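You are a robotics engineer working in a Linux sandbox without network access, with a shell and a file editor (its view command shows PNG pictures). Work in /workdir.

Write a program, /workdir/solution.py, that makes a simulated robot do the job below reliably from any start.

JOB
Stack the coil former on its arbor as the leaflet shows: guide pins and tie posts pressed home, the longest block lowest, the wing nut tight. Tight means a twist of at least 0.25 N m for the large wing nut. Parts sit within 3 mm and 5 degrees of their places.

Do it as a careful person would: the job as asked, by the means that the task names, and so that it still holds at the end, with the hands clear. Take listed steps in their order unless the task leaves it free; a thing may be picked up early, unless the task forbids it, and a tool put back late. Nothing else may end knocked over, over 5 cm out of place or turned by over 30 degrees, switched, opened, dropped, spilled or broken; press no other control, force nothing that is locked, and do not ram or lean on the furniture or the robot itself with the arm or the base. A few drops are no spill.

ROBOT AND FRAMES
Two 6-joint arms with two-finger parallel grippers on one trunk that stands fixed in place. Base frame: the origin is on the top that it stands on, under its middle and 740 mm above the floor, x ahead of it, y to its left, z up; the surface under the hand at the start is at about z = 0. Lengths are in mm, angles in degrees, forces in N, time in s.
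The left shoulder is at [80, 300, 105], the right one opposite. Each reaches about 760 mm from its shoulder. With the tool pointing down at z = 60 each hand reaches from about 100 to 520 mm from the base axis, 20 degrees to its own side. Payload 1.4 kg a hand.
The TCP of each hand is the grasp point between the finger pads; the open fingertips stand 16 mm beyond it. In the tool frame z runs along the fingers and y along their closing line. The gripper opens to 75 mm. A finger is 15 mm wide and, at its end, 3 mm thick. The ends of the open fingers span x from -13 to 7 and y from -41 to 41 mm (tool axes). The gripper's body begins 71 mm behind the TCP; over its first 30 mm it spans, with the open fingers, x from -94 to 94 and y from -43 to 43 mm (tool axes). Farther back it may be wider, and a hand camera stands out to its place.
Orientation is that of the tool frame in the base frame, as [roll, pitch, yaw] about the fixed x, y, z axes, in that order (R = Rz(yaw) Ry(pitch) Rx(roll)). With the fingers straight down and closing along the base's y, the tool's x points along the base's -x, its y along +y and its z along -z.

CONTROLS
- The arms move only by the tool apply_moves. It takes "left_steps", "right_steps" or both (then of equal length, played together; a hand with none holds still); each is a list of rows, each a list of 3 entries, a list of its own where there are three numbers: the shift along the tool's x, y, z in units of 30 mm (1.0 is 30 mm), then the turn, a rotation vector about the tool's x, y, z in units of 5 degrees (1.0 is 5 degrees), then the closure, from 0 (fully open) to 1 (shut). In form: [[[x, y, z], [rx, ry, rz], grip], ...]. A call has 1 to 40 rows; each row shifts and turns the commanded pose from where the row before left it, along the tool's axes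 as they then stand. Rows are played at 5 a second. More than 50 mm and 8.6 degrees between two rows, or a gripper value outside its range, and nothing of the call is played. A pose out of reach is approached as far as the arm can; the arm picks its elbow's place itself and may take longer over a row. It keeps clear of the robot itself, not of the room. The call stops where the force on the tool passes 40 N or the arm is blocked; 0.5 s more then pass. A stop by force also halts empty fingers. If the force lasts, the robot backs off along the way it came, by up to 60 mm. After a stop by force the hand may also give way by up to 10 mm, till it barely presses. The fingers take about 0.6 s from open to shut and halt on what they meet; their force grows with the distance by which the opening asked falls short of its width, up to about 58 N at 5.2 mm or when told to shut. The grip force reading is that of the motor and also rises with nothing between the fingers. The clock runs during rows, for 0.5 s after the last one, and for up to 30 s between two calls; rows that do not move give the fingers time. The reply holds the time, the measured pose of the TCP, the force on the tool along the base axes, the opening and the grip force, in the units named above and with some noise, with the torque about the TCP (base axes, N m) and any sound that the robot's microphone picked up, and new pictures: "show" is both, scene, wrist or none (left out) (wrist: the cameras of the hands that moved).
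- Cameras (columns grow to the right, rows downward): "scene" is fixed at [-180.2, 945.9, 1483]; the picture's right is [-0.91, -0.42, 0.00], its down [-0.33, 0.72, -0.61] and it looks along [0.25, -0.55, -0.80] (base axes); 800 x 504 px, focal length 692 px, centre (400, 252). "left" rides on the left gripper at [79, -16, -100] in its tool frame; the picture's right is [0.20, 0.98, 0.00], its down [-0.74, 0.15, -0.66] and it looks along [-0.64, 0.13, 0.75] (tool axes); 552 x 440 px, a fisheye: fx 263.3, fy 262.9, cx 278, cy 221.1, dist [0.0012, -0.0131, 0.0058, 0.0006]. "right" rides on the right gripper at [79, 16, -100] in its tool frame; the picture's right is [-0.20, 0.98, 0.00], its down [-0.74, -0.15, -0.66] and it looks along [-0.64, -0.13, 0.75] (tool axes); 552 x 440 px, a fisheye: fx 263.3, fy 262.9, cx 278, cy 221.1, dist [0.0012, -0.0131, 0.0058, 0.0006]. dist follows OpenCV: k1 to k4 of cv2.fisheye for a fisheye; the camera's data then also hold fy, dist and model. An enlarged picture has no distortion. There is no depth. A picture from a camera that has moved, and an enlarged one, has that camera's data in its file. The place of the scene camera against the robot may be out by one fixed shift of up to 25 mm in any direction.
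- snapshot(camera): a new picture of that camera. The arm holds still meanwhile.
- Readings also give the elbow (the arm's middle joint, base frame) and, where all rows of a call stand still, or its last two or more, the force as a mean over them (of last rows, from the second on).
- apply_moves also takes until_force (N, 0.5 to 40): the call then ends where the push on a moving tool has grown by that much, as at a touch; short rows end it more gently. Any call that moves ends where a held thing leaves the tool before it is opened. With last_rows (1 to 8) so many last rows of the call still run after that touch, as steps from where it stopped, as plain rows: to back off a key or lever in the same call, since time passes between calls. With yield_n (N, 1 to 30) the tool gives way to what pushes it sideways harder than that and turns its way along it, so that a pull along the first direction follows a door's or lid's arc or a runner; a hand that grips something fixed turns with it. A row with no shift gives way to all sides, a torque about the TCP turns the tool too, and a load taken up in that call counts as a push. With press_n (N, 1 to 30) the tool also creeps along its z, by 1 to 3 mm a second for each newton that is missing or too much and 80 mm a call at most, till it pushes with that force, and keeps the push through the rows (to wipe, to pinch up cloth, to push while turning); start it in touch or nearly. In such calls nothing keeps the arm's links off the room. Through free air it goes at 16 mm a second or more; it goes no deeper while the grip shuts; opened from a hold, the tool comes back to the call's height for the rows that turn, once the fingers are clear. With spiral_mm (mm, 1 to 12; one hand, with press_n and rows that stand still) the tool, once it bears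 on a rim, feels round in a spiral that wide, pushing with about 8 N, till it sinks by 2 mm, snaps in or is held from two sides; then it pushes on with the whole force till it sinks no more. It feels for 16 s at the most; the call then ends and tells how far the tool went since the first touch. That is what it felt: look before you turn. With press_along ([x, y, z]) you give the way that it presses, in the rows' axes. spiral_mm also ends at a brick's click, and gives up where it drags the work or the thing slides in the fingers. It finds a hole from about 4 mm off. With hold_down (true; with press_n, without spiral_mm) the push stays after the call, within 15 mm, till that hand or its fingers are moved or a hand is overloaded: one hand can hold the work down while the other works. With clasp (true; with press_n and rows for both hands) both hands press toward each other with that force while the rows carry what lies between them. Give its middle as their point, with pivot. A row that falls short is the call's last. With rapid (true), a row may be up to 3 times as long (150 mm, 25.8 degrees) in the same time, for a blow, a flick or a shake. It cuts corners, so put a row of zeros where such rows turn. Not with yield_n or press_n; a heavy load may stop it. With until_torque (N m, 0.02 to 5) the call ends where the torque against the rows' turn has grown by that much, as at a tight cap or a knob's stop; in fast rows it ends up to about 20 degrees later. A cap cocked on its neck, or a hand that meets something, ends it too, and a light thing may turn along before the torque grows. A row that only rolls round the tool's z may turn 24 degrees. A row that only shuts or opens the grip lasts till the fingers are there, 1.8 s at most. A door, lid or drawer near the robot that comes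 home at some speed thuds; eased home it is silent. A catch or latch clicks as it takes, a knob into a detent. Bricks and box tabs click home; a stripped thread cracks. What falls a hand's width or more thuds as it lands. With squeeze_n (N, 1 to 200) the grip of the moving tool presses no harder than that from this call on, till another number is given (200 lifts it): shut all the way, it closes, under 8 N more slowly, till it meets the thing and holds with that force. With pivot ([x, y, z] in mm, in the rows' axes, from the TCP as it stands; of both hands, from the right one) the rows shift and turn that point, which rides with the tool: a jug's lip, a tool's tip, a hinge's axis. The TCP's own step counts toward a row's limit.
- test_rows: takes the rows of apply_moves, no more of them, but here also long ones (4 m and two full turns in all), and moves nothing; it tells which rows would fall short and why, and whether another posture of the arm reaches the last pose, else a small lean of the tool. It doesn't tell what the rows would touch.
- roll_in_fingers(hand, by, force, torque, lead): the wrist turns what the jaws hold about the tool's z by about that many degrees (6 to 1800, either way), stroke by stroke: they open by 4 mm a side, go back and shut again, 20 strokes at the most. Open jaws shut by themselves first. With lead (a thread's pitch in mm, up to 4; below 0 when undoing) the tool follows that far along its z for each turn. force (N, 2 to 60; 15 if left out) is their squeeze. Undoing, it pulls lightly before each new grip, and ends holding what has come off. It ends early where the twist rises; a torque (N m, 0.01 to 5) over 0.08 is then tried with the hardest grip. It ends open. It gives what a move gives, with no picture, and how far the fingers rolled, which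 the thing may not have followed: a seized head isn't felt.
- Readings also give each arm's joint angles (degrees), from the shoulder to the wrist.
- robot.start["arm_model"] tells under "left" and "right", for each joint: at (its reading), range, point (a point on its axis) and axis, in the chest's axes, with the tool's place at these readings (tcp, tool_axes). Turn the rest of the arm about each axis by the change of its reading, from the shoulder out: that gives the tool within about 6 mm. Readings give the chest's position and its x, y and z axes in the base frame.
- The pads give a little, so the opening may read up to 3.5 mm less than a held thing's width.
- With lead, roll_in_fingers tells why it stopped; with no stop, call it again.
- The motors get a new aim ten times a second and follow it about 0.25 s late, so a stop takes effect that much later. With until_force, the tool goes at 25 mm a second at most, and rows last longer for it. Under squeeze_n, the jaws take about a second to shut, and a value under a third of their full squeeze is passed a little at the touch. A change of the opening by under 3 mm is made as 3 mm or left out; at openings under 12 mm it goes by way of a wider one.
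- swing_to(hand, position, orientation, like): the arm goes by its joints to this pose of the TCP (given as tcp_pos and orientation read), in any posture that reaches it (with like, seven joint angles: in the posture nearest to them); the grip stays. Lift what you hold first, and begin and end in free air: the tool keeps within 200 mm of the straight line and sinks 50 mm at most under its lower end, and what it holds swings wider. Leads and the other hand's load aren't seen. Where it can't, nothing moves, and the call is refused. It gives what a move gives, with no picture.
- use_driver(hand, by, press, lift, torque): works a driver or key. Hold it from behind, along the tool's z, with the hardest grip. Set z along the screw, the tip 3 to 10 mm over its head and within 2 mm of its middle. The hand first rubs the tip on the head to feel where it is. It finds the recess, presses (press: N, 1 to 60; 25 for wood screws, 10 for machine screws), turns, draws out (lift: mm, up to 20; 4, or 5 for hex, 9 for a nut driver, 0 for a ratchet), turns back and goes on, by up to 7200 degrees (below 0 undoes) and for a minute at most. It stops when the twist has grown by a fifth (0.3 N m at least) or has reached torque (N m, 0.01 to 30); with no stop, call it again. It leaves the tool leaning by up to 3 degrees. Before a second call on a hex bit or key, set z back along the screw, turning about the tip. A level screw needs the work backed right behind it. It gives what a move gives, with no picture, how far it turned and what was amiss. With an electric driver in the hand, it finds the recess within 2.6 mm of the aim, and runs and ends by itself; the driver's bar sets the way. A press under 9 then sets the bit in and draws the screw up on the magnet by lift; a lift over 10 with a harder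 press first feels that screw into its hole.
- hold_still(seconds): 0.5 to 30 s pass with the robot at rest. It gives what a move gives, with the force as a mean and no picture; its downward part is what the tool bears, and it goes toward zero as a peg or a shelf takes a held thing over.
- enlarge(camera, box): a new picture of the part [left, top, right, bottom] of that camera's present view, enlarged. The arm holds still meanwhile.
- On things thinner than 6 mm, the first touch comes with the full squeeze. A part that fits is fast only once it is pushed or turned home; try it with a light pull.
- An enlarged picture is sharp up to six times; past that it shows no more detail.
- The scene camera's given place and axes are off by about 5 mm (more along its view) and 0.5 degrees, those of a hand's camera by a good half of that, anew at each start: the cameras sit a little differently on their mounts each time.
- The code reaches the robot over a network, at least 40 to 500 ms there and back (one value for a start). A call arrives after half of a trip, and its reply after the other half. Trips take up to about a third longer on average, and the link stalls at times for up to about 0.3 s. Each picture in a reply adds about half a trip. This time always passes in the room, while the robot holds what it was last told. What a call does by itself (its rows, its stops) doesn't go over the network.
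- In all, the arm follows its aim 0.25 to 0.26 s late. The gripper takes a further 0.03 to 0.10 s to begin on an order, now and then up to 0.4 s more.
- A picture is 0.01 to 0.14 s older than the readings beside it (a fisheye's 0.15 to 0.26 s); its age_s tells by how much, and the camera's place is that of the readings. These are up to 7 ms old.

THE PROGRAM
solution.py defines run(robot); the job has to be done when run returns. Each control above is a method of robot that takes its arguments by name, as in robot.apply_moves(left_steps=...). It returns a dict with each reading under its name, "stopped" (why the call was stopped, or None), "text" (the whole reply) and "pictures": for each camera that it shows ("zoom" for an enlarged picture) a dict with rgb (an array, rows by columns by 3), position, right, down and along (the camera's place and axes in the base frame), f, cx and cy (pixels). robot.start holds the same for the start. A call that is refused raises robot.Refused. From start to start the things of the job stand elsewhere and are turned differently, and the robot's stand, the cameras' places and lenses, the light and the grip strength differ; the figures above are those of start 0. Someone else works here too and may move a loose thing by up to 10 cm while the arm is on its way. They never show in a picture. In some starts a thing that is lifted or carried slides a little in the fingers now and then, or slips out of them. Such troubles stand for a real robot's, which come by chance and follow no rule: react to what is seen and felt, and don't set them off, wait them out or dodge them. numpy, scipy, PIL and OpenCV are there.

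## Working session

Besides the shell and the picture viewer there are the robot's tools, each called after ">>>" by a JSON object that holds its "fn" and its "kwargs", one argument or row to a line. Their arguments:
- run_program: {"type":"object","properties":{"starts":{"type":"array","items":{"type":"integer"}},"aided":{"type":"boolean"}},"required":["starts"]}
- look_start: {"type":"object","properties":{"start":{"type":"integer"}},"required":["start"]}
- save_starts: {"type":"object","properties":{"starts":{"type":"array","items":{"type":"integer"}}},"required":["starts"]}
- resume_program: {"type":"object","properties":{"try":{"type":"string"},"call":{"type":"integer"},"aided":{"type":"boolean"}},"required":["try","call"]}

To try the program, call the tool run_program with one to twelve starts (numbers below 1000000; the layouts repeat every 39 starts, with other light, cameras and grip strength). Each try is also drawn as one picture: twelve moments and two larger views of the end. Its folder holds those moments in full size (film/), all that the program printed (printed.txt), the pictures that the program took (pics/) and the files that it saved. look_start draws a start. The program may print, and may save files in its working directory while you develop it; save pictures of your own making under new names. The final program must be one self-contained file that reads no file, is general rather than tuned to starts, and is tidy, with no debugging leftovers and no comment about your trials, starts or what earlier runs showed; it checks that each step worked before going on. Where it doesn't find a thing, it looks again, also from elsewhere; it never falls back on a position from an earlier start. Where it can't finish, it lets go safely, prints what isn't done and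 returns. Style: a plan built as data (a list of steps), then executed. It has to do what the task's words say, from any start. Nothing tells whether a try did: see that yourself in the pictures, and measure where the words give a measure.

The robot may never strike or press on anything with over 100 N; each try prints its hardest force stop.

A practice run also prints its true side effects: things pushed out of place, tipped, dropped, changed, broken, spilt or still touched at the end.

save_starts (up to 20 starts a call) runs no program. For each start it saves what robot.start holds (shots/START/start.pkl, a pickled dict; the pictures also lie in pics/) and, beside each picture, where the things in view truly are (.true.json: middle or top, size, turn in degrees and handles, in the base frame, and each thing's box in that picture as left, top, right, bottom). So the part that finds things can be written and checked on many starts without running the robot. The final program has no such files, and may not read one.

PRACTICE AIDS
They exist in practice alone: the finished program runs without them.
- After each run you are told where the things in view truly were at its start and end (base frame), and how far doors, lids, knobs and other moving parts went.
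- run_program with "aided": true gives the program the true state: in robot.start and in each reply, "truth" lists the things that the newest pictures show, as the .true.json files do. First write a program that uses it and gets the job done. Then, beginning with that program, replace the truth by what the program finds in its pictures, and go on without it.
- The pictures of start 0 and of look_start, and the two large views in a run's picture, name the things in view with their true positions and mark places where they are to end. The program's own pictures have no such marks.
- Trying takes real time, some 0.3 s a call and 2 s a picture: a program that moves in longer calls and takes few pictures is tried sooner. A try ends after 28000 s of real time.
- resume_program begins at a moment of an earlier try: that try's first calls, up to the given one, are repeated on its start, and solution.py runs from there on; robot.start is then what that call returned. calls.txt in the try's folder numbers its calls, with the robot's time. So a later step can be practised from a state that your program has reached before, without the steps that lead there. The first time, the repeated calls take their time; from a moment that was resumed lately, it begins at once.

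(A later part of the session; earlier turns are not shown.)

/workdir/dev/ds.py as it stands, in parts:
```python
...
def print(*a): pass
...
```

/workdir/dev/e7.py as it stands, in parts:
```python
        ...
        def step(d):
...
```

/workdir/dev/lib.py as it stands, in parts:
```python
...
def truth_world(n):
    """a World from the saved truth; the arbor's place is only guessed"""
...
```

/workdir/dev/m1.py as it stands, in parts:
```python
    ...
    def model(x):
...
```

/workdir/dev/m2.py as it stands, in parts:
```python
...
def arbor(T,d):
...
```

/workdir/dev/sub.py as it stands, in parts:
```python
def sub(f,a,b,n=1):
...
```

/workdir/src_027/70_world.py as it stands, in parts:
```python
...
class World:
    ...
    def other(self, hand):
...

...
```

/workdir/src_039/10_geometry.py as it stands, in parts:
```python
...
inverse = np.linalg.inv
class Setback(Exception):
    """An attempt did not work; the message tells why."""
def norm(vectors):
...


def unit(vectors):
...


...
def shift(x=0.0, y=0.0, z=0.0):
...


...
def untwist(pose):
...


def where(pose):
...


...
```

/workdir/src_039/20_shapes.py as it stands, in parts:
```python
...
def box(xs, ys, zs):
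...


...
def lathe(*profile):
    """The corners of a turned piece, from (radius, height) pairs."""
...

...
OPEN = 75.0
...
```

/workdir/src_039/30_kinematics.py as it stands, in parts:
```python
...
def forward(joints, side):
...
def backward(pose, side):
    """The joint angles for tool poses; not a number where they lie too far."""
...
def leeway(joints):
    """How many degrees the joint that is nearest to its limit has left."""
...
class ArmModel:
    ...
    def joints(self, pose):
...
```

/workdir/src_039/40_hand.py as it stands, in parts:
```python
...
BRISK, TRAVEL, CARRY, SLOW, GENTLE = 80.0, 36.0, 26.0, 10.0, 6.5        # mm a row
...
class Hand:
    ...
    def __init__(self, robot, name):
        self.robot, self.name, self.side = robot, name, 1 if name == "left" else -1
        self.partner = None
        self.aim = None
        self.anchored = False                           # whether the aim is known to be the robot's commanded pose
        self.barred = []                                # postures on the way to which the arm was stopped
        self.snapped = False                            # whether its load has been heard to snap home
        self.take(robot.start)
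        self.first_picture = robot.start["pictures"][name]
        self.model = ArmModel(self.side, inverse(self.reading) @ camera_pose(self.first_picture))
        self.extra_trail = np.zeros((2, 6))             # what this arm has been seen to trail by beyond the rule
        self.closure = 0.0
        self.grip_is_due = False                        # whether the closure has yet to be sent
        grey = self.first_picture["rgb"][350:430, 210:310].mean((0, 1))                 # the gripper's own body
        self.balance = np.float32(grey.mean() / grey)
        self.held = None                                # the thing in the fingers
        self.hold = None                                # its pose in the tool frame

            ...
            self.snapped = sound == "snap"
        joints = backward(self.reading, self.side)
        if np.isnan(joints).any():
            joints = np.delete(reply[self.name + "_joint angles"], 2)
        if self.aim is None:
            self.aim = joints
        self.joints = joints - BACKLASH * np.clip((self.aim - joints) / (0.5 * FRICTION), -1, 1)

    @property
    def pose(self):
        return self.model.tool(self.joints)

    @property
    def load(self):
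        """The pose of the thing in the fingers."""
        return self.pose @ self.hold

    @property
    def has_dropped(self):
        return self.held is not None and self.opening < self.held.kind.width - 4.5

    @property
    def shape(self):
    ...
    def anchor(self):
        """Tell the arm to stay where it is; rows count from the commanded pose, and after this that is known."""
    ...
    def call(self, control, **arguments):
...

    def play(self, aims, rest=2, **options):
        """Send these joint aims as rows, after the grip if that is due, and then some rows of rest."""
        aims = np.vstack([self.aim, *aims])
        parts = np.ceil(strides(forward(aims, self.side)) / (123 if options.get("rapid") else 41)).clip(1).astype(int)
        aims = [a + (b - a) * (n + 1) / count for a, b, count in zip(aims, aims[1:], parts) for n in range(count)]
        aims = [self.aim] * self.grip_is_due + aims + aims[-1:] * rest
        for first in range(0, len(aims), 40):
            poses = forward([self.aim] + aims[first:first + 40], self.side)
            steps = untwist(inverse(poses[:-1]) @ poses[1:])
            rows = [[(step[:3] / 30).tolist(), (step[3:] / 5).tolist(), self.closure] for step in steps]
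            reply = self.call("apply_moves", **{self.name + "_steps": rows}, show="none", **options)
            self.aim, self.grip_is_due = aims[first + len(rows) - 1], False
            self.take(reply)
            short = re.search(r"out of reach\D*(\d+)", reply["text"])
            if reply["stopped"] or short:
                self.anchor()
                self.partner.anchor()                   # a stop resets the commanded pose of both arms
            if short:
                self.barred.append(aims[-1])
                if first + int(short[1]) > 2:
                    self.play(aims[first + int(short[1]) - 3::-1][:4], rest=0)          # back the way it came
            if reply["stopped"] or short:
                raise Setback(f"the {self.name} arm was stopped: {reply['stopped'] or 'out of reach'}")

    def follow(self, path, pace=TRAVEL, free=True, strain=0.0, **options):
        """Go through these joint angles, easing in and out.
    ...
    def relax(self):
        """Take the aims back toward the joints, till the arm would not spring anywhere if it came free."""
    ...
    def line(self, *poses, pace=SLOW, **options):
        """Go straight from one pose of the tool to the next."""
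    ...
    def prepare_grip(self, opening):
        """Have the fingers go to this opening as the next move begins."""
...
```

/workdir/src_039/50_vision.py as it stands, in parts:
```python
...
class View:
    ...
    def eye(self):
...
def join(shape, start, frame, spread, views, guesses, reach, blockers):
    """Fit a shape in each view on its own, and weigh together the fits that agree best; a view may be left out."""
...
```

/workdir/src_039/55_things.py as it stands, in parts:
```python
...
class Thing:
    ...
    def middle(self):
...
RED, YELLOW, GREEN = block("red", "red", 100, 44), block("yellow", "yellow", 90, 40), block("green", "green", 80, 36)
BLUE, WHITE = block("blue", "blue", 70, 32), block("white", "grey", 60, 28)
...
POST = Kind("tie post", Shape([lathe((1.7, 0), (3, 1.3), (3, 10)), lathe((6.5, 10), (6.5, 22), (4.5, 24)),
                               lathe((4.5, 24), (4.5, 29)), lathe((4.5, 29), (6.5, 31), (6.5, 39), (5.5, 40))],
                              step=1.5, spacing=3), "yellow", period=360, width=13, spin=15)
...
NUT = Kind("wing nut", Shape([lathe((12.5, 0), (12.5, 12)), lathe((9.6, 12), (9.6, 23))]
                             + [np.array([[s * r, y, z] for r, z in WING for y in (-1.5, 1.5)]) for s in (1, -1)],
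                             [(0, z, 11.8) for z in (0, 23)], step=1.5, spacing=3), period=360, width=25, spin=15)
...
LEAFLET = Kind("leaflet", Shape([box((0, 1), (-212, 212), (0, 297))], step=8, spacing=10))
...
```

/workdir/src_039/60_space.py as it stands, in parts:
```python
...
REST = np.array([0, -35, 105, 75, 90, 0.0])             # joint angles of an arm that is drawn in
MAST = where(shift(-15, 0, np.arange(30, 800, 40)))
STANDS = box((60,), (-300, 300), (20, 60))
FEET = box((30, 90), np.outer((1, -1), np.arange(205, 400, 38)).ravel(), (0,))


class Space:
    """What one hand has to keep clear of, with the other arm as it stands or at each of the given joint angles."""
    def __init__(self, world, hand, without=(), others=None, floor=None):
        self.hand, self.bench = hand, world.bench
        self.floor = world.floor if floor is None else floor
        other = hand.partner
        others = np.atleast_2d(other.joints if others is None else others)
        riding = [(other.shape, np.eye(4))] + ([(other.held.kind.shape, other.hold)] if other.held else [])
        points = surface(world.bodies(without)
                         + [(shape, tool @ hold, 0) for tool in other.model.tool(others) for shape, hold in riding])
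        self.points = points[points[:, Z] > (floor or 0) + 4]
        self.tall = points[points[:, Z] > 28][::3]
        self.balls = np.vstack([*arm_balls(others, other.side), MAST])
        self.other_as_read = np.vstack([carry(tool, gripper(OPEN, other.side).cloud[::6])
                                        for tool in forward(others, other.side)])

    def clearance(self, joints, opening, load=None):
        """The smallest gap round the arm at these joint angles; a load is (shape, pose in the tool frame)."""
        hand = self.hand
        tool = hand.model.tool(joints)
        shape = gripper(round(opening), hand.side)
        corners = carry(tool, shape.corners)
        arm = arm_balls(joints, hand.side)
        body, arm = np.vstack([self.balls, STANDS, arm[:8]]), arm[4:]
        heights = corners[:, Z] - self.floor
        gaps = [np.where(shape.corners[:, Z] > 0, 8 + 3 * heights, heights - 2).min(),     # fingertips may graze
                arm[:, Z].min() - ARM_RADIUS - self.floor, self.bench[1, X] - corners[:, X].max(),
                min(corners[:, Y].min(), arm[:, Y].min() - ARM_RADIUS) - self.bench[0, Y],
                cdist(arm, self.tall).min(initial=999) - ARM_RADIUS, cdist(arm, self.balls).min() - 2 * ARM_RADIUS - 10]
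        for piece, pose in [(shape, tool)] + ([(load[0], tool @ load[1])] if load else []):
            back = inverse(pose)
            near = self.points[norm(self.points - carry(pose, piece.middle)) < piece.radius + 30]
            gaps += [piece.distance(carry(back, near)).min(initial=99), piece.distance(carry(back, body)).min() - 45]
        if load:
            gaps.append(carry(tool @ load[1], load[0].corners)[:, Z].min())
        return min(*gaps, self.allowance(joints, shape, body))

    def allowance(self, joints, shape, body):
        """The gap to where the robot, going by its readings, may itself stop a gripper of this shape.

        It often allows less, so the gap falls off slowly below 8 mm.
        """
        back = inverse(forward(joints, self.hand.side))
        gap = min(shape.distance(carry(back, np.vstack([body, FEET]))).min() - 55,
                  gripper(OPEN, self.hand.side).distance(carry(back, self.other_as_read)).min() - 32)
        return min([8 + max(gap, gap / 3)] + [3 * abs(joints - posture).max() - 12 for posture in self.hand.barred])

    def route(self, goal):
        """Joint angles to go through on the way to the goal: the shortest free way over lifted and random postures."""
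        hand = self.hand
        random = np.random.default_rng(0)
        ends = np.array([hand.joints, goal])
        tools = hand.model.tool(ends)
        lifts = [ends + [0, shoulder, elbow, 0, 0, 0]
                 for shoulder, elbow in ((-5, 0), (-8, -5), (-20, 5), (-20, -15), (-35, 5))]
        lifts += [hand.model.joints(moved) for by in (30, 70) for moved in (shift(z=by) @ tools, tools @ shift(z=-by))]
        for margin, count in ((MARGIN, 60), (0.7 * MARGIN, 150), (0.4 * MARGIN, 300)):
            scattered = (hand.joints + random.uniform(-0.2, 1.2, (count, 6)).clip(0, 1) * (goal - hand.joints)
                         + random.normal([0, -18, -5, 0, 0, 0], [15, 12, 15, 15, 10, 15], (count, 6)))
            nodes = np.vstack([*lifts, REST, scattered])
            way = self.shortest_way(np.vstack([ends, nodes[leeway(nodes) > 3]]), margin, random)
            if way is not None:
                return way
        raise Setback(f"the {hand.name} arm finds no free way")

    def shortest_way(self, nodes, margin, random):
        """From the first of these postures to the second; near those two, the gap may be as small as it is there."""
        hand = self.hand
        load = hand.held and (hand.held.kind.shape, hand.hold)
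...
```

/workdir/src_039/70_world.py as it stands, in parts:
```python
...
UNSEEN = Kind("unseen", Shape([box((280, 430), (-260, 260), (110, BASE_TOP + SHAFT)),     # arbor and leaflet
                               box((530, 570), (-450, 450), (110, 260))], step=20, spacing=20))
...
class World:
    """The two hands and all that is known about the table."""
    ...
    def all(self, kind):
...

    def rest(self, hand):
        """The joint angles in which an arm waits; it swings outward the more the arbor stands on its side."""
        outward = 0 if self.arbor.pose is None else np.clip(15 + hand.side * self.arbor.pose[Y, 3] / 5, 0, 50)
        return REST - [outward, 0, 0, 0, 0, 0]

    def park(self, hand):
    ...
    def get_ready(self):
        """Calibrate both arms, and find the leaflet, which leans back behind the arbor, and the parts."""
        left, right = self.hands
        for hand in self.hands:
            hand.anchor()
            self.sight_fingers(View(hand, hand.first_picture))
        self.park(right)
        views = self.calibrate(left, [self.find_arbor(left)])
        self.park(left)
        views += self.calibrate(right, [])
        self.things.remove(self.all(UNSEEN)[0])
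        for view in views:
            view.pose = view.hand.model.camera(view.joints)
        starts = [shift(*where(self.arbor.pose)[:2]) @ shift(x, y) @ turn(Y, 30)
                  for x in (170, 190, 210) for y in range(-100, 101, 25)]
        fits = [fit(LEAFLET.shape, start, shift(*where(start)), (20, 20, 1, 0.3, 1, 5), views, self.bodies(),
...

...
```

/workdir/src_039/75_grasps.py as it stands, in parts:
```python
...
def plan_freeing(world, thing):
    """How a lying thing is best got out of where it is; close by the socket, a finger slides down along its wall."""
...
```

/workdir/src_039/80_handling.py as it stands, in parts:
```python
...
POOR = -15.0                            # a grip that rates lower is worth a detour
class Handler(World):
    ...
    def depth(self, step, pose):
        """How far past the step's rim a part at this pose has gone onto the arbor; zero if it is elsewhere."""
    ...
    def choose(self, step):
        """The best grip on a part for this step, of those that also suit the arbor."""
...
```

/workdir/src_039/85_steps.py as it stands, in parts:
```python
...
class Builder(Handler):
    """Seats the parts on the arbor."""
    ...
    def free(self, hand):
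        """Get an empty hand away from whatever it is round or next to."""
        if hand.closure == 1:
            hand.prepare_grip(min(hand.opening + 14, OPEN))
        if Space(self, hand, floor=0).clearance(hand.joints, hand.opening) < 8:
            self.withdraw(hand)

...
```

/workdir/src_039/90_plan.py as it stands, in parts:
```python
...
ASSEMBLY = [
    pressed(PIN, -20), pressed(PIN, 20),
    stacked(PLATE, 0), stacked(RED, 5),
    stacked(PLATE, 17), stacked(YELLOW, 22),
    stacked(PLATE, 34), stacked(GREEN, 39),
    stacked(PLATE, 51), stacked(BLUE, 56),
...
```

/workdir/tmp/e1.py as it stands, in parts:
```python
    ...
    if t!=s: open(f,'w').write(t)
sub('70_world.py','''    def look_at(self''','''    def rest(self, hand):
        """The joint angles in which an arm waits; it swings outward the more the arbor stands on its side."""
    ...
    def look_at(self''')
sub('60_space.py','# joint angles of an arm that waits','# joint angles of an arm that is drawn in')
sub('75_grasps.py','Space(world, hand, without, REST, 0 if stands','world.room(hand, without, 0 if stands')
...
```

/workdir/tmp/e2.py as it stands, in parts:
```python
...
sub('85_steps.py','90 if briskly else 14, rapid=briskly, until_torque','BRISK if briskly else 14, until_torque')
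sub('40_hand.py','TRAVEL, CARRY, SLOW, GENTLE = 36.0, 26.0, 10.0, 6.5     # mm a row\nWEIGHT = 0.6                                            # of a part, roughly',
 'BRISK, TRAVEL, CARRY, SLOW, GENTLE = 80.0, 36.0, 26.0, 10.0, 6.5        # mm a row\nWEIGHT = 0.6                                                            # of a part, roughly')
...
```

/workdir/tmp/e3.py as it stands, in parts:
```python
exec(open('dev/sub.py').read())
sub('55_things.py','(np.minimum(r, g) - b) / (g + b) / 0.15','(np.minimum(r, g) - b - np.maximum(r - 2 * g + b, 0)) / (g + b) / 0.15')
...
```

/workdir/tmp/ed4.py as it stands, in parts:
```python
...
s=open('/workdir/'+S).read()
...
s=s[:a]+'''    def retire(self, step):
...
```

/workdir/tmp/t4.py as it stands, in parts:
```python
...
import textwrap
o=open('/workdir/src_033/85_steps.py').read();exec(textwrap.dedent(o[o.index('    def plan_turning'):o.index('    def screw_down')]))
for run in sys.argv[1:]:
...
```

View /workdir/tmp/s.png

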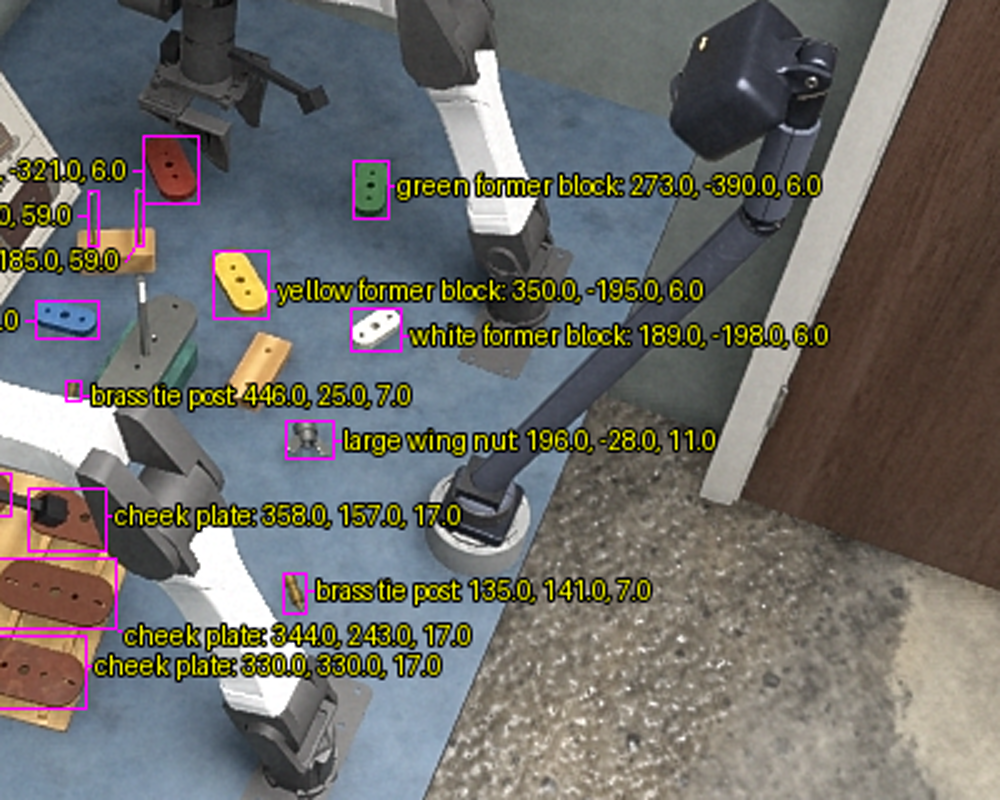

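```bash
cd /workdir; export OMP_NUM_THREADS=1; cat > tmp/ed.py <<'E'
exec(open('dev/sub.py').read())
sub('40_hand.py','''    def play(self, aims, rest=2, **options):
''','''    def rows(self, poses):
        """The rows that lead through these poses, as a control's argument."""
        steps = untwist(inverse(poses[:-1]) @ poses[1:]) / np.repeat((30, 5), 3)
        return {self.name + "_steps": [[step[:3].tolist(), step[3:].tolist(), self.closure] for step in steps]}

    def may_shift(self, move, spare):
        """Whether the robot would let the tool make this shift, and then go so much further to every side."""
        moves = np.vstack([(0, 0, 0), move, move + spare * np.eye(3), move - spare * np.eye(3)])
        reply = self.call("test_rows", **self.rows(shift(*moves.T) @ forward(self.aim, self.side)))
        return "fall short" not in reply["text"]

    def play(self, aims, rest=2, **options):
''')
sub('40_hand.py','''            poses = forward([self.aim] + aims[first:first + 40], self.side)
            steps = untwist(inverse(poses[:-1]) @ poses[1:])
            rows = [[(step[:3] / 30).tolist(), (step[3:] / 5).tolist(), self.closure] for step in steps]
            reply = self.call("apply_moves", **{self.name + "_steps": rows}, show="none", **options)
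            self.aim, self.grip_is_due = aims[first + len(rows) - 1], False
''','''            batch = [self.aim] + aims[first:first + 40]
            reply = self.call("apply_moves", **self.rows(forward(batch, self.side)), show="none", **options)
            self.aim, self.grip_is_due = batch[-1], False
''')
sub('40_hand.py','''                self.barred.append(aims[-1])
                if first + int(short[1]) > 2:
                    self.play(aims[first + int(short[1]) - 3::-1][:4], rest=0)          # back the way it came
''','''                sent = aims[:first + int(short[1])]
                self.barred += sent[-1:]
                if len(sent) > 2:
                    self.barred.append(aims[-1])
                    self.play(sent[-3::-1][:4], rest=0)             # back the way it came
''')
sub('40_hand.py','''# postures on the way to which the arm was stopped''','''# postures at which, or on the way to which, it was stopped''')
sub('40_hand.py','''    @property
    def has_dropped(self):''','''    @property
    def cargo(self):
        """The shape of the thing in the fingers and its pose in the tool frame, if there is one."""
        return self.held and (self.held.kind.shape, self.hold)

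    @property
    def has_dropped(self):''')
sub('60_space.py','''FEET = box((30, 90), np.outer((1, -1), np.arange(205, 400, 38)).ravel(), (0,))
''','''FEET = np.vstack([box((30, 90), np.outer((1, -1), np.arange(205, 400, 38)).ravel(), (0,)),     # of the arms and the mast
                  MAST[0] + lathe((25, 0))[::2]])
''')
sub('60_space.py','''        self.hand, self.bench = hand, world.bench
''','''        self.hand, self.bench, self.barred = hand, world.bench, hand.barred
''')
sub('60_space.py','''([(other.held.kind.shape, other.hold)] if other.held else [])''','''([other.cargo] if other.held else [])''')
sub('60_space.py','''for posture in self.hand.barred])''','''for posture in self.barred])''')
sub('60_space.py','''                return way
        raise Setback(f"the {hand.name} arm finds no free way")
''','''                return way
        if not self.barred:
            raise Setback(f"the {hand.name} arm finds no free way")
        self.barred = []
        return self.route(goal)
''')
sub('60_space.py','''        hand = self.hand
        load = hand.held and (hand.held.kind.shape, hand.hold)
''','''        hand, load = self.hand, self.hand.cargo
''')
sub('70_world.py','''        """The joint angles in which an arm waits; it swings outward the more the arbor stands on its side."""
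        outward = 0 if self.arbor.pose is None else np.clip(15 + hand.side * self.arbor.pose[Y, 3] / 5, 0, 50)
        return REST - [outward, 0, 0, 0, 0, 0]
''','''        """The joint angles in which an arm waits: swung outward if the arbor stands on its side, else raised."""
        outward = 0 if self.arbor.pose is None else np.clip(15 + hand.side * self.arbor.pose[Y, 3] / 5, 0, 50)
        return REST - [outward, 0, max(20 - outward / 2, 0), 0, 0, 0]
''')
sub('70_world.py','''    def rest(self, hand):
''','''    def edge_away(self, hand):
        """Shift a hand that the robot has stopped close to itself straight to where it may move freely again."""
        def merit(move):
            path = hand.model.joints(shift(*np.outer(move, (0.5, 1))) @ hand.pose)
            freedom = sum(hand.may_shift(move, spare) for spare in (0, 8, 16)) if leeway(path).min() > 1 else 0
            if not freedom:
                return -np.inf
            return freedom + min(4, *(space.clearance(joints, hand.opening, hand.cargo) for joints in path))

        for _ in range(3 if hand.barred else 0):
            if hand.may_shift((0, 0, 0), 10):
                return
            space = Space(self, hand, floor=0)
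            space.barred = []
            move = max(30 * unit(box((0, -1, 1), (0, -1, 1), (1,))), key=merit)
            hand.play([backward(shift(*move) @ forward(hand.aim, hand.side), hand.side)])

    def rest(self, hand):
''')
sub('85_steps.py','''        for hand in self.hands:
            hand.relax()
            if hand.has_dropped:
''','''        for hand in self.hands:
            if hand.held and not self.depth(step, hand.load):
                self.edge_away(hand)
            with contextlib.suppress(Setback):
                hand.relax()
            if hand.has_dropped:
''')
sub('85_steps.py','''            hand.prepare_grip(min(hand.opening + 14, OPEN))
        if Space(''','''            hand.prepare_grip(min(hand.opening + 14, OPEN))
        self.edge_away(hand)
        if Space(''')
E
python3 tmp/ed.py; awk 'length>120' src/*.py
cat > tmp/exp4.py <<'E'

WALL_LIMIT=25000
if os.path.exists('/workdir/tmp/EXPERIMENT') if (os:=__import__('os')) else 0:
  WALL_LIMIT=110
  def run(robot):
    W=Builder(robot);W.floor=0;L,R=W.hands;W.things.remove(W.all(UNSEEN)[0]);W.things.append(Thing(LEAFLET,shift(700,0)))
    def say(tag,n=1):
        for nm,a,r in REC.log[-n:]: print(tag,nm,(r if isinstance(r,str) else ' '.join(l for l in r['text'].splitlines() if not re.match('left_|right_|chest|t:',l)))[:150].replace('\n',' '))
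    def do(tag,f):
        n=len(REC.log);t=time.time()
        try: f()
        except Setback as e: print('SB',e);say(tag,min(len(REC.log)-n,5))
        print(tag,where(L.reading).round(),(L.aim-L.joints).round(1),L.anchored,'calls',len(REC.log)-n,'wall',round(time.time()-t,1))
    for h in W.hands: h.anchor()
    L.closure=.4
    first=[t for t in robot.start['truth'] if 'white' in t['name']][0]['centre'][1]>0
    R.follow([W.rest(R)]);L.follow([REST])
    q=np.array([81.5,-11.7,134.1,39.2,124.9,65.2] if first else [74.2,42.5,68.9,28.2,110.8,23.1]);T=forward(q,1)
    do('up',lambda:L.follow([REST+[q[0],0,0,0,0,0],q+[0,-15,0,0,0,0]]))
    do('hover',lambda:L.line(T))
    if first:
        do('down',lambda:L.line(shift(0,0,-30)@T,pace=GENTLE))
        for y in range(3,30,3):
            do('more',lambda:L.line(shift(0,-y,-30)@T,pace=GENTLE))
            if L.barred: break
    else:
        print('raised rest: free',[L.may_shift((0,0,20),s) for s in (0,10,20,40)])
        do('down',lambda:L.line(shift(0,0,-25)@T,pace=GENTLE))
        do('low rest',lambda:R.follow([REST]))
        for n in range(3):
            do('lift',lambda:L.line(shift(z=40)@L.pose))
            if L.barred: break
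    do('lift',lambda:L.line(shift(z=30)@L.pose))
    do('edge',lambda:W.edge_away(L))
    do('free',lambda:W.free(L))
    do('freeR',lambda:W.free(R))
    do('parkR',lambda:W.park(R))
    do('park',lambda:W.park(L))
E
ls tmp/EXPERIMENT; dev/build.sh tmp/exp4.py
```

```text
FEET = np.vstack([box((30, 90), np.outer((1, -1), np.arange(205, 400, 38)).ravel(), (0,)),     # of the arms and the mast
tmp/EXPERIMENT
2492 solution.py
```

>>> {"fn": "run_program", "kwargs": {
  "starts": [587,623],
  "aided": true
}}

```text
start 587: the program ran to its end; ended at 54 s after 51 calls; force stops 0; side effects: none; picture: runs/042_start587/film.png
truly, at the start (base frame, mm): cheek plate middle [288.0, 420.0, 17.0], turned 21.0 degrees; red former block middle [128.0, -102.0, 6.0], turned -137.0 degrees; cheek plate middle [319.0, 338.0, 17.0], turned 21.0 degrees; yellow former block middle [464.0, 103.0, 6.0], turned -104.0 degrees; cheek plate middle [351.0, 256.0, 17.0], turned 21.0 degrees; green former block middle [274.0, -394.0, 6.0], turned 49.0 degrees; cheek plate middle [418.0, 471.0, 17.0], turned 21.0 degrees; blue former block middle [440.0, -247.0, 6.0], turned -152.0 degrees; cheek plate middle [450.0, 389.0, 17.0], turned 21.0 degrees; white former block middle [164.0, 56.0, 6.0], turned -13.0 degrees; cheek plate middle [482.0, 307.0, 17.0], turned 21.0 degrees; guide pin middle [476.0, -67.0, 59.0], turned -122.0 degrees; guide pin middle [518.0, -93.0, 59.0], turned -122.0 degrees; brass tie post middle [269.0, -119.0, 7.0], turned 27.0 degrees; brass tie post middle [154.0, -194.0, 7.0], turned -98.0 degrees; large wing nut middle [463.0, 4.0, 11.0], turned 13.0 degrees
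truly, at the end (base frame, mm): cheek plate middle [288.0, 420.0, 17.0], turned 21.0 degrees; red former block middle [128.0, -102.0, 6.0], turned -137.0 degrees; cheek plate middle [319.0, 338.0, 17.0], turned 21.0 degrees; yellow former block middle [464.0, 103.0, 6.0], turned -104.0 degrees; cheek plate middle [351.0, 256.0, 17.0], turned 21.0 degrees; green former block middle [274.0, -394.0, 6.0], turned 49.0 degrees; cheek plate middle [418.0, 471.0, 17.0], turned 21.0 degrees; blue former block middle [440.0, -247.0, 6.0], turned -152.0 degrees; cheek plate middle [450.0, 389.0, 17.0], turned 21.0 degrees; white former block middle [162.0, 51.0, 6.0], turned -19.0 degrees; cheek plate middle [482.0, 307.0, 17.0], turned 21.0 degrees; guide pin middle [476.0, -67.0, 59.0], turned -122.0 degrees; guide pin middle [518.0, -93.0, 59.0], turned -122.0 degrees; brass tie post middle [269.0, -119.0, 7.0], turned 27.0 degrees; brass tie post middle [154.0, -194.0, 7.0], turned -98.0 degrees; large wing nut middle [463.0, 4.0, 11.0], turned 13.0 degrees
51 54s park [251. 301. 353.] [ 1.4 -0.8 -1.1  1.3  1.2  0.4] True calls 1 wall 2.2 | setbacks 0 | wall 37 cpu 0

start 623: the program ran to its end; ended at 44 s after 54 calls; force stops 0; side effects: none; picture: runs/042_start623/film.png
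truly, at the start (base frame, mm): cheek plate middle [319.0, 545.0, 17.0], turned -5.0 degrees; red former block middle [498.0, -168.0, 6.0], turned -44.0 degrees; cheek plate middle [312.0, 458.0, 17.0], turned -5.0 degrees; yellow former block middle [432.0, -274.0, 6.0], turned -21.0 degrees; cheek plate middle [304.0, 370.0, 17.0], turned -5.0 degrees; green former block middle [356.0, -30.0, 6.0], turned 65.0 degrees; cheek plate middle [459.0, 533.0, 17.0], turned -5.0 degrees; blue former block middle [202.0, -115.0, 6.0], turned 130.0 degrees; cheek plate middle [451.0, 445.0, 17.0], turned -5.0 degrees; white former block middle [266.0, -217.0, 6.0], turned -40.0 degrees; cheek plate middle [443.0, 358.0, 17.0], turned -5.0 degrees; guide pin middle [455.0, 64.0, 59.0], turned -98.0 degrees; guide pin middle [505.0, 56.0, 59.0], turned -98.0 degrees; brass tie post middle [248.0, 268.0, 7.0], turned -39.0 degrees; brass tie post middle [319.0, 138.0, 6.0], turned -48.0 degrees; large wing nut middle [133.0, 10.0, 11.0], turned -175.0 degrees
truly, at the end (base frame, mm): cheek plate middle [319.0, 545.0, 17.0], turned -5.0 degrees; red former block middle [498.0, -168.0, 6.0], turned -44.0 degrees; cheek plate middle [312.0, 458.0, 17.0], turned -5.0 degrees; yellow former block middle [432.0, -274.0, 6.0], turned -21.0 degrees; cheek plate middle [304.0, 370.0, 17.0], turned -5.0 degrees; green former block middle [356.0, -30.0, 6.0], turned 65.0 degrees; cheek plate middle [459.0, 533.0, 17.0], turned -5.0 degrees; blue former block middle [202.0, -115.0, 6.0], turned 130.0 degrees; cheek plate middle [451.0, 445.0, 17.0], turned -5.0 degrees; white former block middle [267.0, -218.0, 6.0], turned -40.0 degrees; cheek plate middle [443.0, 358.0, 17.0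], turned -5.0 degrees; guide pin middle [455.0, 64.0, 59.0], turned -98.0 degrees; guide pin middle [505.0, 56.0, 59.0], turned -98.0 degrees; brass tie post middle [248.0, 268.0, 7.0], turned -39.0 degrees; brass tie post middle [319.0, 138.0, 6.0], turned -48.0 degrees; large wing nut middle [133.0, 10.0, 11.0], turned -175.0 degrees
54 44s park [253. 298. 348.] [-0.1  0.  -0.   0.  -0.2 -0. ] True calls 2 wall 3.8 | setbacks 0 | wall 35 cpu 0
```

```bash
cd /workdir; cat runs/042_start587/notes.txt | cut -c1-300; cat runs/042_start623/notes.txt | cut -c1-300
```

```text
5 14s up [159.  44. 121.] [ 0.1  0.   1.1 -1.   0.9  0.7] True calls 1 wall 3.6
6 17s hover [161.  50.  57.] [-0.6  0.7 -1.  -0.8  0.7  0.4] True calls 1 wall 2.1
7 20s down [162.  51.  28.] [-0.4  1.   0.8 -0.9  0.6 -0.3] True calls 1 wall 1.6
8 21s more [158.  46.  27.] [ 0.4  0.8 -0.9 -0.9 -0.6  0.4] True calls 1 wall 1.1
9 23s more [159.  44.  26.] [ 0.4  0.8 -1.  -0.7  1.  -0.8] True calls 1 wall 1.0
10 25s more [160.  42.  26.] [ 0.4  1.  -1.2 -0.7  1.  -0.5] True calls 1 wall 1.1
11 27s more [160.  40.  26.] [ 0.7  1.3 -1.4 -0.6  1.   1.1] True calls 1 wall 1.7
12 29s more [160.  39.  26.] [ 0.8  1.7 -1.7  0.8  1.1  1.2] True calls 1 wall 1.2
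13 31s more [160.  38.  26.] [ 0.9  1.9 -1.9  0.6  1.1  1.3] True calls 1 wall 1.5
17 35s SB the left arm was stopped: out of reach
17 35s more apply_moves left hand out of reach, approached as far as the arm can: row 3 (row 3: the arm would meet the robot's body; short by 6.0 mm and 1.0 degrees) left joi
17 35s more swing_to 
17 35s more swing_to 
17 35s more apply_moves left joints allow a turn about the tool's z of: [100.0, 0.0]
17 35s more [160.  36.  28.] [ 0.8  1.  -0.9  0.3  1.1  0.8] True calls 4 wall 3.7
18 37s lift [160.  38.  59.] [ 0.9 -0.1 -1.5  0.6  1.1  1.1] True calls 1 wall 1.4
48 47s edge [179.  52.  80.] [ 1.1  0.3 -1.2  1.1  0.8  0.8] True calls 30 wall 7.4
50 50s free [178.  52. 136.] [ 0.9  0.1 -1.7  1.   0.8  0.8] True calls 2 wall 1.8
50 50s freeR [178.  52. 136.] [ 0.9  0.1 -1.7  1.   0.8  0.8] True calls 0 wall 0.0
50 50s parkR [178.  52. 136.] [ 0.9  0.1 -1.7  1.   0.8  0.8] True calls 0 wall 0.0
51 54s park [251. 301. 353.] [ 1.4 -0.8 -1.1  1.3  1.2  0.4] True calls 1 wall 2.2
5 13s up [ 251. -230.  204.] [ 0.3  1.  -0.5 -1.7  0.8  0.4] True calls 1 wall 3.7
6 18s hover [ 258. -236.   61.] [-0.5  1.3 -0.9  0.8  0.7 -0.4] True calls 1 wall 2.8
10 18s raised rest: free [True, True, True, True]
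11 20s down [ 259. -239.   41.] [-0.5  1.7  0.6 -0.1 -1.   0.5] True calls 1 wall 1.9
12 22s low rest [ 259. -239.   41.] [-0.5  1.7  0.6 -0.1 -1.   0.5] True calls 1 wall 2.8
14 23s REFUSED swing_to it found no way there; nothing moved
15 24s SB the left arm was stopped: out of reach
15 24s lift apply_moves left hand out of reach, approached as far as the arm can: row 1 (row 1: the arm would meet the other arm; short by 9.0 mm and 1.0 degrees) left joints
15 24s lift swing_to REFUSED it found no way there; nothing moved
15 24s lift swing_to 
15 24s lift [ 259. -239.   42.] [-0.2 -0.  -0.   0.  -0.1  0.1] False calls 3 wall 1.9
17 25s REFUSED swing_to it found no way there; nothing moved
18 26s SB the left arm was stopped: out of reach
18 26s lift apply_moves left hand out of reach, approached as far as the arm can: row 1 (row 1: the arm would meet the other arm; short by 26.0 mm and 2.0 degrees) left joint
18 26s lift swing_to REFUSED it found no way there; nothing moved
18 26s lift swing_to 
18 26s lift [ 259. -239.   42.] [ 0. -0. -0.  0.  0.  0.] False calls 3 wall 1.8
48 30s edge [ 260. -222.   47.] [ 0.1 -2.6  1.1  0.4  0.1 -0.6] False calls 30 wall 5.9
50 33s free [ 234. -195.   80.] [ 1.1 -2.3  0.6  1.   1.8  0.2] False calls 2 wall 1.8
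51 35s freeR [ 234. -195.   80.] [ 1.1 -2.3  0.6  1.   1.8  0.2] False calls 1 wall 1.8
52 37s parkR [ 234. -195.   80.] [ 1.1 -2.3  0.6  1.   1.8  0.2] False calls 1 wall 1.3
54 44s park [253. 298. 348.] [-0.1  0.  -0.   0.  -0.2 -0. ] True calls 2 wall 3.8
```

```bash
cd /workdir; export OMP_NUM_THREADS=1; cat > tmp/ed.py <<'E'
exec(open('dev/sub.py').read())
sub('60_space.py','''(0,)),     # of the arms and the mast
                  MAST[0] + lathe((25, 0))[::2]])''','''(0,)),      # of the arms
                  MAST[0] + lathe((25, 0))[::2]])                                               # and of the mast''')
sub('70_world.py','''        for _ in range(3 if hand.barred else 0):
''','''        moves = 30 * unit(box((0, -1, 1), (0, -1, 1), (1, 0.2)))
        for _ in range(3 if hand.barred else 0):
''')
sub('70_world.py','''            move = max(30 * unit(box((0, -1, 1), (0, -1, 1), (1,))), key=merit)
            hand.play([backward(shift(*move) @ forward(hand.aim, hand.side), hand.side)])
''','''            merits = [merit(move) for move in moves]
            if np.isinf(max(merits)):
                return
            hand.play([backward(shift(*moves[np.argmax(merits)]) @ forward(hand.aim, hand.side), hand.side)])
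''')
E
python3 tmp/ed.py; awk 'length>120' src/*.py
cat > tmp/t7.py <<'E'
exec(open('/workdir/dev/lib.py').read());exec(open('/workdir/dev/fake.py').read())
NEW=FEET;OLD=FEET[:-12];newrest=World.rest
def oldrest(s,h): r=newrest(s,h);r[2]=REST[2];return r
C=[]
for n in range(39):
    if not os.path.exists(f'/workdir/shots/{n}'): continue
    d=min([norm(np.array(t['centre'][:2])-[-15,0]) for f in glob.glob(f'/workdir/shots/{n}/pics/*.true.json') for t in json.load(open(f))['things']])
    C.append((d,n))
C.sort()
if sys.argv[1]=='0': print([(round(d),n) for d,n in C[:20]])
for d,n in C[int(sys.argv[1]):16:2]:
    try: W=truth_world(n)
    except Exception as e: print(n,'err',e);continue
    for t in W.things:
        if t.pose is not None and t.kind in (RED,YELLOW,GREEN,BLUE,WHITE,POST,NUT) and norm(t.middle[:2]-[-15,0])<175:
            step=[s for s in ASSEMBLY if s.kind is t.kind][0];out=[]
            for o in W.all(t.kind): o.placed=o is not t
            for FEET,World.rest in((OLD,oldrest),(NEW,newrest)):
                g=W.choose(step);out.append((g.hand and g.hand.name,round(g.rating,1) if g.hand else None))
            if g.rating<POOR: out.append(('free',plan_freeing(W,t).rating))
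            print(n,t.kind.name,t.middle.round(),out,flush=True)
E
(timeout 80 python3 tmp/t7.py 0 & timeout 80 python3 tmp/t7.py 1; wait)
```

```text
[(108, 19), (137, 32), (144, 13), (147, 5), (148, 38), (149, 37), (155, 24), (159, 23), (160, 35), (166, 15), (169, 31), (173, 33), (176, 2), (177, 4), (181, 27), (183, 29), (188, 20), (191, 28), (197, 25), (199, 21)]
19 white block [ 55. -82.   6.] [(None, None), (None, None), ('free', np.float64(7.990627639601797))]
32 yellow block [121. -13.   6.] [('right', np.float64(20.7)), ('right', np.float64(20.7))]
19 wing nut [95. 87. 12.] [('left', np.float64(10.8)), ('left', np.float64(10.8))]
5 tie post [132.  -9.   6.] [('right', np.float64(18.0)), ('right', np.float64(18.0))]
13 wing nut [ 63. 121.  12.] [('right', np.float64(-5.9)), ('right', np.float64(-5.9))]
5 tie post [150.  40.   6.] [('left', np.float64(18.8)), ('left', np.float64(18.4))]
13 tie post [126.  71.   6.] [('left', np.float64(18.6)), ('left', np.float64(18.6))]
38 wing nut [133.  10.  12.] [('left', np.float64(14.7)), ('left', np.float64(14.7))]
37 tie post [128. -41.   6.] [('left', np.float64(17.0)), ('left', np.float64(17.0))]
24 green block [131.  51.   6.] [('left', np.float64(11.2)), ('left', np.float64(11.2))]
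35 tie post [142.  31.   6.] [('left', np.float64(4.0)), ('left', np.float64(4.0))]
23 red block [110. -99.   6.] [('right', np.float64(15.7)), ('right', np.float64(4.1))]
31 tie post [152. -25.   6.] [(None, None), (None, None), ('free', np.float64(15.0))]
15 blue block [  54. -151.    6.] [(None, None), (None, None), ('free', np.float64(0.07493749895894553))]
33 blue block [  90. -137.    6.] [('left', np.float64(16.9)), ('left', np.float64(16.9))]
```

```bash
cd /workdir; dev/build.sh tmp/exp4.py; sed -n 1,40p src/10_geometry.py; diff -r src_039 src; ls runs | sed 's/.*start//' | sort -n | uniq | tail -8 | tr '\n' ' '
```

```text
2495 solution.py
"""Stack the coil former on its arbor as the leaflet shows.

The hand cameras find every part by colour and fit its known shape to the edges in the picture.  Sightings of
the arbor correct the arms' readings as the work goes on.  Grips and paths are searched in a model of the table,
and each step of PLAN is checked by sight, sound or torque before the next begins.

Lengths are in mm, angles in degrees, forces in N.  A pose is a 4 x 4 matrix; most helpers take stacks of them.
"""
import contextlib
import functools
import itertools
import math
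import re
from dataclasses import dataclass, field, replace

import cv2
import numpy as np
from scipy.sparse.csgraph import dijkstra
from scipy.spatial import ConvexHull
from scipy.spatial.distance import cdist
from scipy.spatial.transform import Rotation

# ---------------------------------------------------------------------------------------------------- geometry

RAD = math.pi / 180
X, Y, Z = 0, 1, 2
inverse = np.linalg.inv


class Setback(Exception):
    """An attempt did not work; the message tells why."""


def norm(vectors):
    return np.linalg.norm(vectors, axis=-1)


def unit(vectors):
    return vectors / (norm(vectors)[..., None] + 1e-12)

diff -r src_039/40_hand.py src/40_hand.py
28c28
<         self.barred = []                                # postures on the way to which the arm was stopped
---
>         self.barred = []                                # postures at which, or on the way to which, it was stopped
65a66,70
>     def cargo(self):
>         """The shape of the thing in the fingers and its pose in the tool frame, if there is one."""
>         return self.held and (self.held.kind.shape, self.hold)
> 
>     @property
88a94,104
>     def rows(self, poses):
>         """The rows that lead through these poses, as a control's argument."""
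>         steps = untwist(inverse(poses[:-1]) @ poses[1:]) / np.repeat((30, 5), 3)
>         return {self.name + "_steps": [[step[:3].tolist(), step[3:].tolist(), self.closure] for step in steps]}
> 
>     def may_shift(self, move, spare):
>         """Whether the robot would let the tool make this shift, and then go so much further to every side."""
>         moves = np.vstack([(0, 0, 0), move, move + spare * np.eye(3), move - spare * np.eye(3)])
>         reply = self.call("test_rows", **self.rows(shift(*moves.T) @ forward(self.aim, self.side)))
>         return "fall short" not in reply["text"]
> 
96,100c112,114
<             poses = forward([self.aim] + aims[first:first + 40], self.side)
<             steps = untwist(inverse(poses[:-1]) @ poses[1:])
<             rows = [[(step[:3] / 30).tolist(), (step[3:] / 5).tolist(), self.closure] for step in steps]
<             reply = self.call("apply_moves", **{self.name + "_steps": rows}, show="none", **options)
<             self.aim, self.grip_is_due = aims[first + len(rows) - 1], False
---
>             batch = [self.aim] + aims[first:first + 40]
>             reply = self.call("apply_moves", **self.rows(forward(batch, self.side)), show="none", **options)
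>             self.aim, self.grip_is_due = batch[-1], False
107,109c121,125
<                 self.barred.append(aims[-1])
<                 if first + int(short[1]) > 2:
<                     self.play(aims[first + int(short[1]) - 3::-1][:4], rest=0)          # back the way it came
---
>                 sent = aims[:first + int(short[1])]
>                 self.barred += sent[-1:]
>                 if len(sent) > 2:
>                     self.barred.append(aims[-1])
>                     self.play(sent[-3::-1][:4], rest=0)             # back the way it came
diff -r src_039/60_space.py src/60_space.py
7c7,8
< FEET = box((30, 90), np.outer((1, -1), np.arange(205, 400, 38)).ravel(), (0,))
---
> FEET = np.vstack([box((30, 90), np.outer((1, -1), np.arange(205, 400, 38)).ravel(), (0,)),      # of the arms
>                   MAST[0] + lathe((25, 0))[::2]])                                               # and of the mast
14c15
<         self.hand, self.bench = hand, world.bench
---
>         self.hand, self.bench, self.barred = hand, world.bench, hand.barred
18c19
<         riding = [(other.shape, np.eye(4))] + ([(other.held.kind.shape, other.hold)] if other.held else [])
---
>         riding = [(other.shape, np.eye(4))] + ([other.cargo] if other.held else [])
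56c57
<         return min([8 + max(gap, gap / 3)] + [3 * abs(joints - posture).max() - 12 for posture in self.hand.barred])
---
>         return min([8 + max(gap, gap / 3)] + [3 * abs(joints - posture).max() - 12 for posture in self.barred])
74c75,78
<         raise Setback(f"the {hand.name} arm finds no free way")
---
>         if not self.barred:
>             raise Setback(f"the {hand.name} arm finds no free way")
>         self.barred = []
>         return self.route(goal)
78,79c82
<         hand = self.hand
<         load = hand.held and (hand.held.kind.shape, hand.hold)
---
>         hand, load = self.hand, self.hand.cargo
diff -r src_039/70_world.py src/70_world.py
57a58,77
>     def edge_away(self, hand):
>         """Shift a hand that the robot has stopped close to itself straight to where it may move freely again."""
>         def merit(move):
>             path = hand.model.joints(shift(*np.outer(move, (0.5, 1))) @ hand.pose)
>             freedom = sum(hand.may_shift(move, spare) for spare in (0, 8, 16)) if leeway(path).min() > 1 else 0
>             if not freedom:
>                 return -np.inf
>             return freedom + min(4, *(space.clearance(joints, hand.opening, hand.cargo) for joints in path))
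> 
>         moves = 30 * unit(box((0, -1, 1), (0, -1, 1), (1, 0.2)))
>         for _ in range(3 if hand.barred else 0):
>             if hand.may_shift((0, 0, 0), 10):
>                 return
>             space = Space(self, hand, floor=0)
>             space.barred = []
>             merits = [merit(move) for move in moves]
>             if np.isinf(max(merits)):
>                 return
>             hand.play([backward(shift(*moves[np.argmax(merits)]) @ forward(hand.aim, hand.side), hand.side)])
> 
59c79
<         """The joint angles in which an arm waits; it swings outward the more the arbor stands on its side."""
---
>         """The joint angles in which an arm waits: swung outward if the arbor stands on its side, else raised."""
61c81
<         return REST - [outward, 0, 0, 0, 0, 0]
---
>         return REST - [outward, 0, max(20 - outward / 2, 0), 0, 0, 0]
diff -r src_039/85_steps.py src/85_steps.py
283a284
>         self.edge_away(hand)
290c291,294
<             hand.relax()
---
>             if hand.held and not self.depth(step, hand.load):
>                 self.edge_away(hand)
>             with contextlib.suppress(Setback):
>                 hand.relax()
593 596 604 605 606 619 621 623 
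```

>>> {"fn": "run_program", "kwargs": {
  "starts": [587,623],
  "aided": true
}}

```text
start 587: the program ran to its end; ended at 55 s after 74 calls; force stops 0; side effects: none; picture: runs/043_start587/film.png
truly, at the start (base frame, mm): cheek plate middle [288.0, 420.0, 17.0], turned 21.0 degrees; red former block middle [128.0, -102.0, 6.0], turned -137.0 degrees; cheek plate middle [319.0, 338.0, 17.0], turned 21.0 degrees; yellow former block middle [464.0, 103.0, 6.0], turned -104.0 degrees; cheek plate middle [351.0, 256.0, 17.0], turned 21.0 degrees; green former block middle [274.0, -394.0, 6.0], turned 49.0 degrees; cheek plate middle [418.0, 471.0, 17.0], turned 21.0 degrees; blue former block middle [440.0, -247.0, 6.0], turned -152.0 degrees; cheek plate middle [450.0, 389.0, 17.0], turned 21.0 degrees; white former block middle [164.0, 56.0, 6.0], turned -13.0 degrees; cheek plate middle [482.0, 307.0, 17.0], turned 21.0 degrees; guide pin middle [476.0, -67.0, 59.0], turned -122.0 degrees; guide pin middle [518.0, -93.0, 59.0], turned -122.0 degrees; brass tie post middle [269.0, -119.0, 7.0], turned 27.0 degrees; brass tie post middle [154.0, -194.0, 7.0], turned -98.0 degrees; large wing nut middle [463.0, 4.0, 11.0], turned 13.0 degrees
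truly, at the end (base frame, mm): cheek plate middle [288.0, 420.0, 17.0], turned 21.0 degrees; red former block middle [128.0, -102.0, 6.0], turned -137.0 degrees; cheek plate middle [319.0, 338.0, 17.0], turned 21.0 degrees; yellow former block middle [464.0, 103.0, 6.0], turned -104.0 degrees; cheek plate middle [351.0, 256.0, 17.0], turned 21.0 degrees; green former block middle [274.0, -394.0, 6.0], turned 49.0 degrees; cheek plate middle [418.0, 471.0, 17.0], turned 21.0 degrees; blue former block middle [440.0, -247.0, 6.0], turned -152.0 degrees; cheek plate middle [450.0, 389.0, 17.0], turned 21.0 degrees; white former block middle [163.0, 54.0, 6.0], turned -15.0 degrees; cheek plate middle [482.0, 307.0, 17.0], turned 21.0 degrees; guide pin middle [476.0, -67.0, 59.0], turned -122.0 degrees; guide pin middle [518.0, -93.0, 59.0], turned -122.0 degrees; brass tie post middle [269.0, -119.0, 7.0], turned 27.0 degrees; brass tie post middle [154.0, -194.0, 7.0], turned -98.0 degrees; large wing nut middle [463.0, 4.0, 11.0], turned 13.0 degrees
74 55s park [248. 301. 355.] [ 0.9 -0.5 -0.4  0.9  0.6  0. ] True calls 1 wall 2.1 | setbacks 0 | wall 35 cpu 0

start 623: the program ran to its end; ended at 41 s after 79 calls; force stops 0; side effects: none; picture: runs/043_start623/film.png
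truly, at the start (base frame, mm): cheek plate middle [319.0, 545.0, 17.0], turned -5.0 degrees; red former block middle [498.0, -168.0, 6.0], turned -44.0 degrees; cheek plate middle [312.0, 458.0, 17.0], turned -5.0 degrees; yellow former block middle [432.0, -274.0, 6.0], turned -21.0 degrees; cheek plate middle [304.0, 370.0, 17.0], turned -5.0 degrees; green former block middle [356.0, -30.0, 6.0], turned 65.0 degrees; cheek plate middle [459.0, 533.0, 17.0], turned -5.0 degrees; blue former block middle [202.0, -115.0, 6.0], turned 130.0 degrees; cheek plate middle [451.0, 445.0, 17.0], turned -5.0 degrees; white former block middle [266.0, -217.0, 6.0], turned -40.0 degrees; cheek plate middle [443.0, 358.0, 17.0], turned -5.0 degrees; guide pin middle [455.0, 64.0, 59.0], turned -98.0 degrees; guide pin middle [505.0, 56.0, 59.0], turned -98.0 degrees; brass tie post middle [248.0, 268.0, 7.0], turned -39.0 degrees; brass tie post middle [319.0, 138.0, 6.0], turned -48.0 degrees; large wing nut middle [133.0, 10.0, 11.0], turned -175.0 degrees
truly, at the end (base frame, mm): cheek plate middle [319.0, 545.0, 17.0], turned -5.0 degrees; red former block middle [498.0, -168.0, 6.0], turned -44.0 degrees; cheek plate middle [312.0, 458.0, 17.0], turned -5.0 degrees; yellow former block middle [432.0, -274.0, 6.0], turned -21.0 degrees; cheek plate middle [304.0, 370.0, 17.0], turned -5.0 degrees; green former block middle [356.0, -30.0, 6.0], turned 65.0 degrees; cheek plate middle [459.0, 533.0, 17.0], turned -5.0 degrees; blue former block middle [202.0, -115.0, 6.0], turned 130.0 degrees; cheek plate middle [451.0, 445.0, 17.0], turned -5.0 degrees; white former block middle [289.0, -198.0, 6.0], turned -47.0 degrees; cheek plate middle [443.0, 358.0, 17.0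], turned -5.0 degrees; guide pin middle [455.0, 64.0, 59.0], turned -98.0 degrees; guide pin middle [505.0, 56.0, 59.0], turned -98.0 degrees; brass tie post middle [248.0, 268.0, 7.0], turned -39.0 degrees; brass tie post middle [319.0, 138.0, 6.0], turned -48.0 degrees; large wing nut middle [133.0, 10.0, 11.0], turned -175.0 degrees
79 41s park [253. 298. 350.] [-0.1 -0.1  0.   0.  -0.2 -0. ] True calls 2 wall 4.1 | setbacks 0 | wall 35 cpu 0
```

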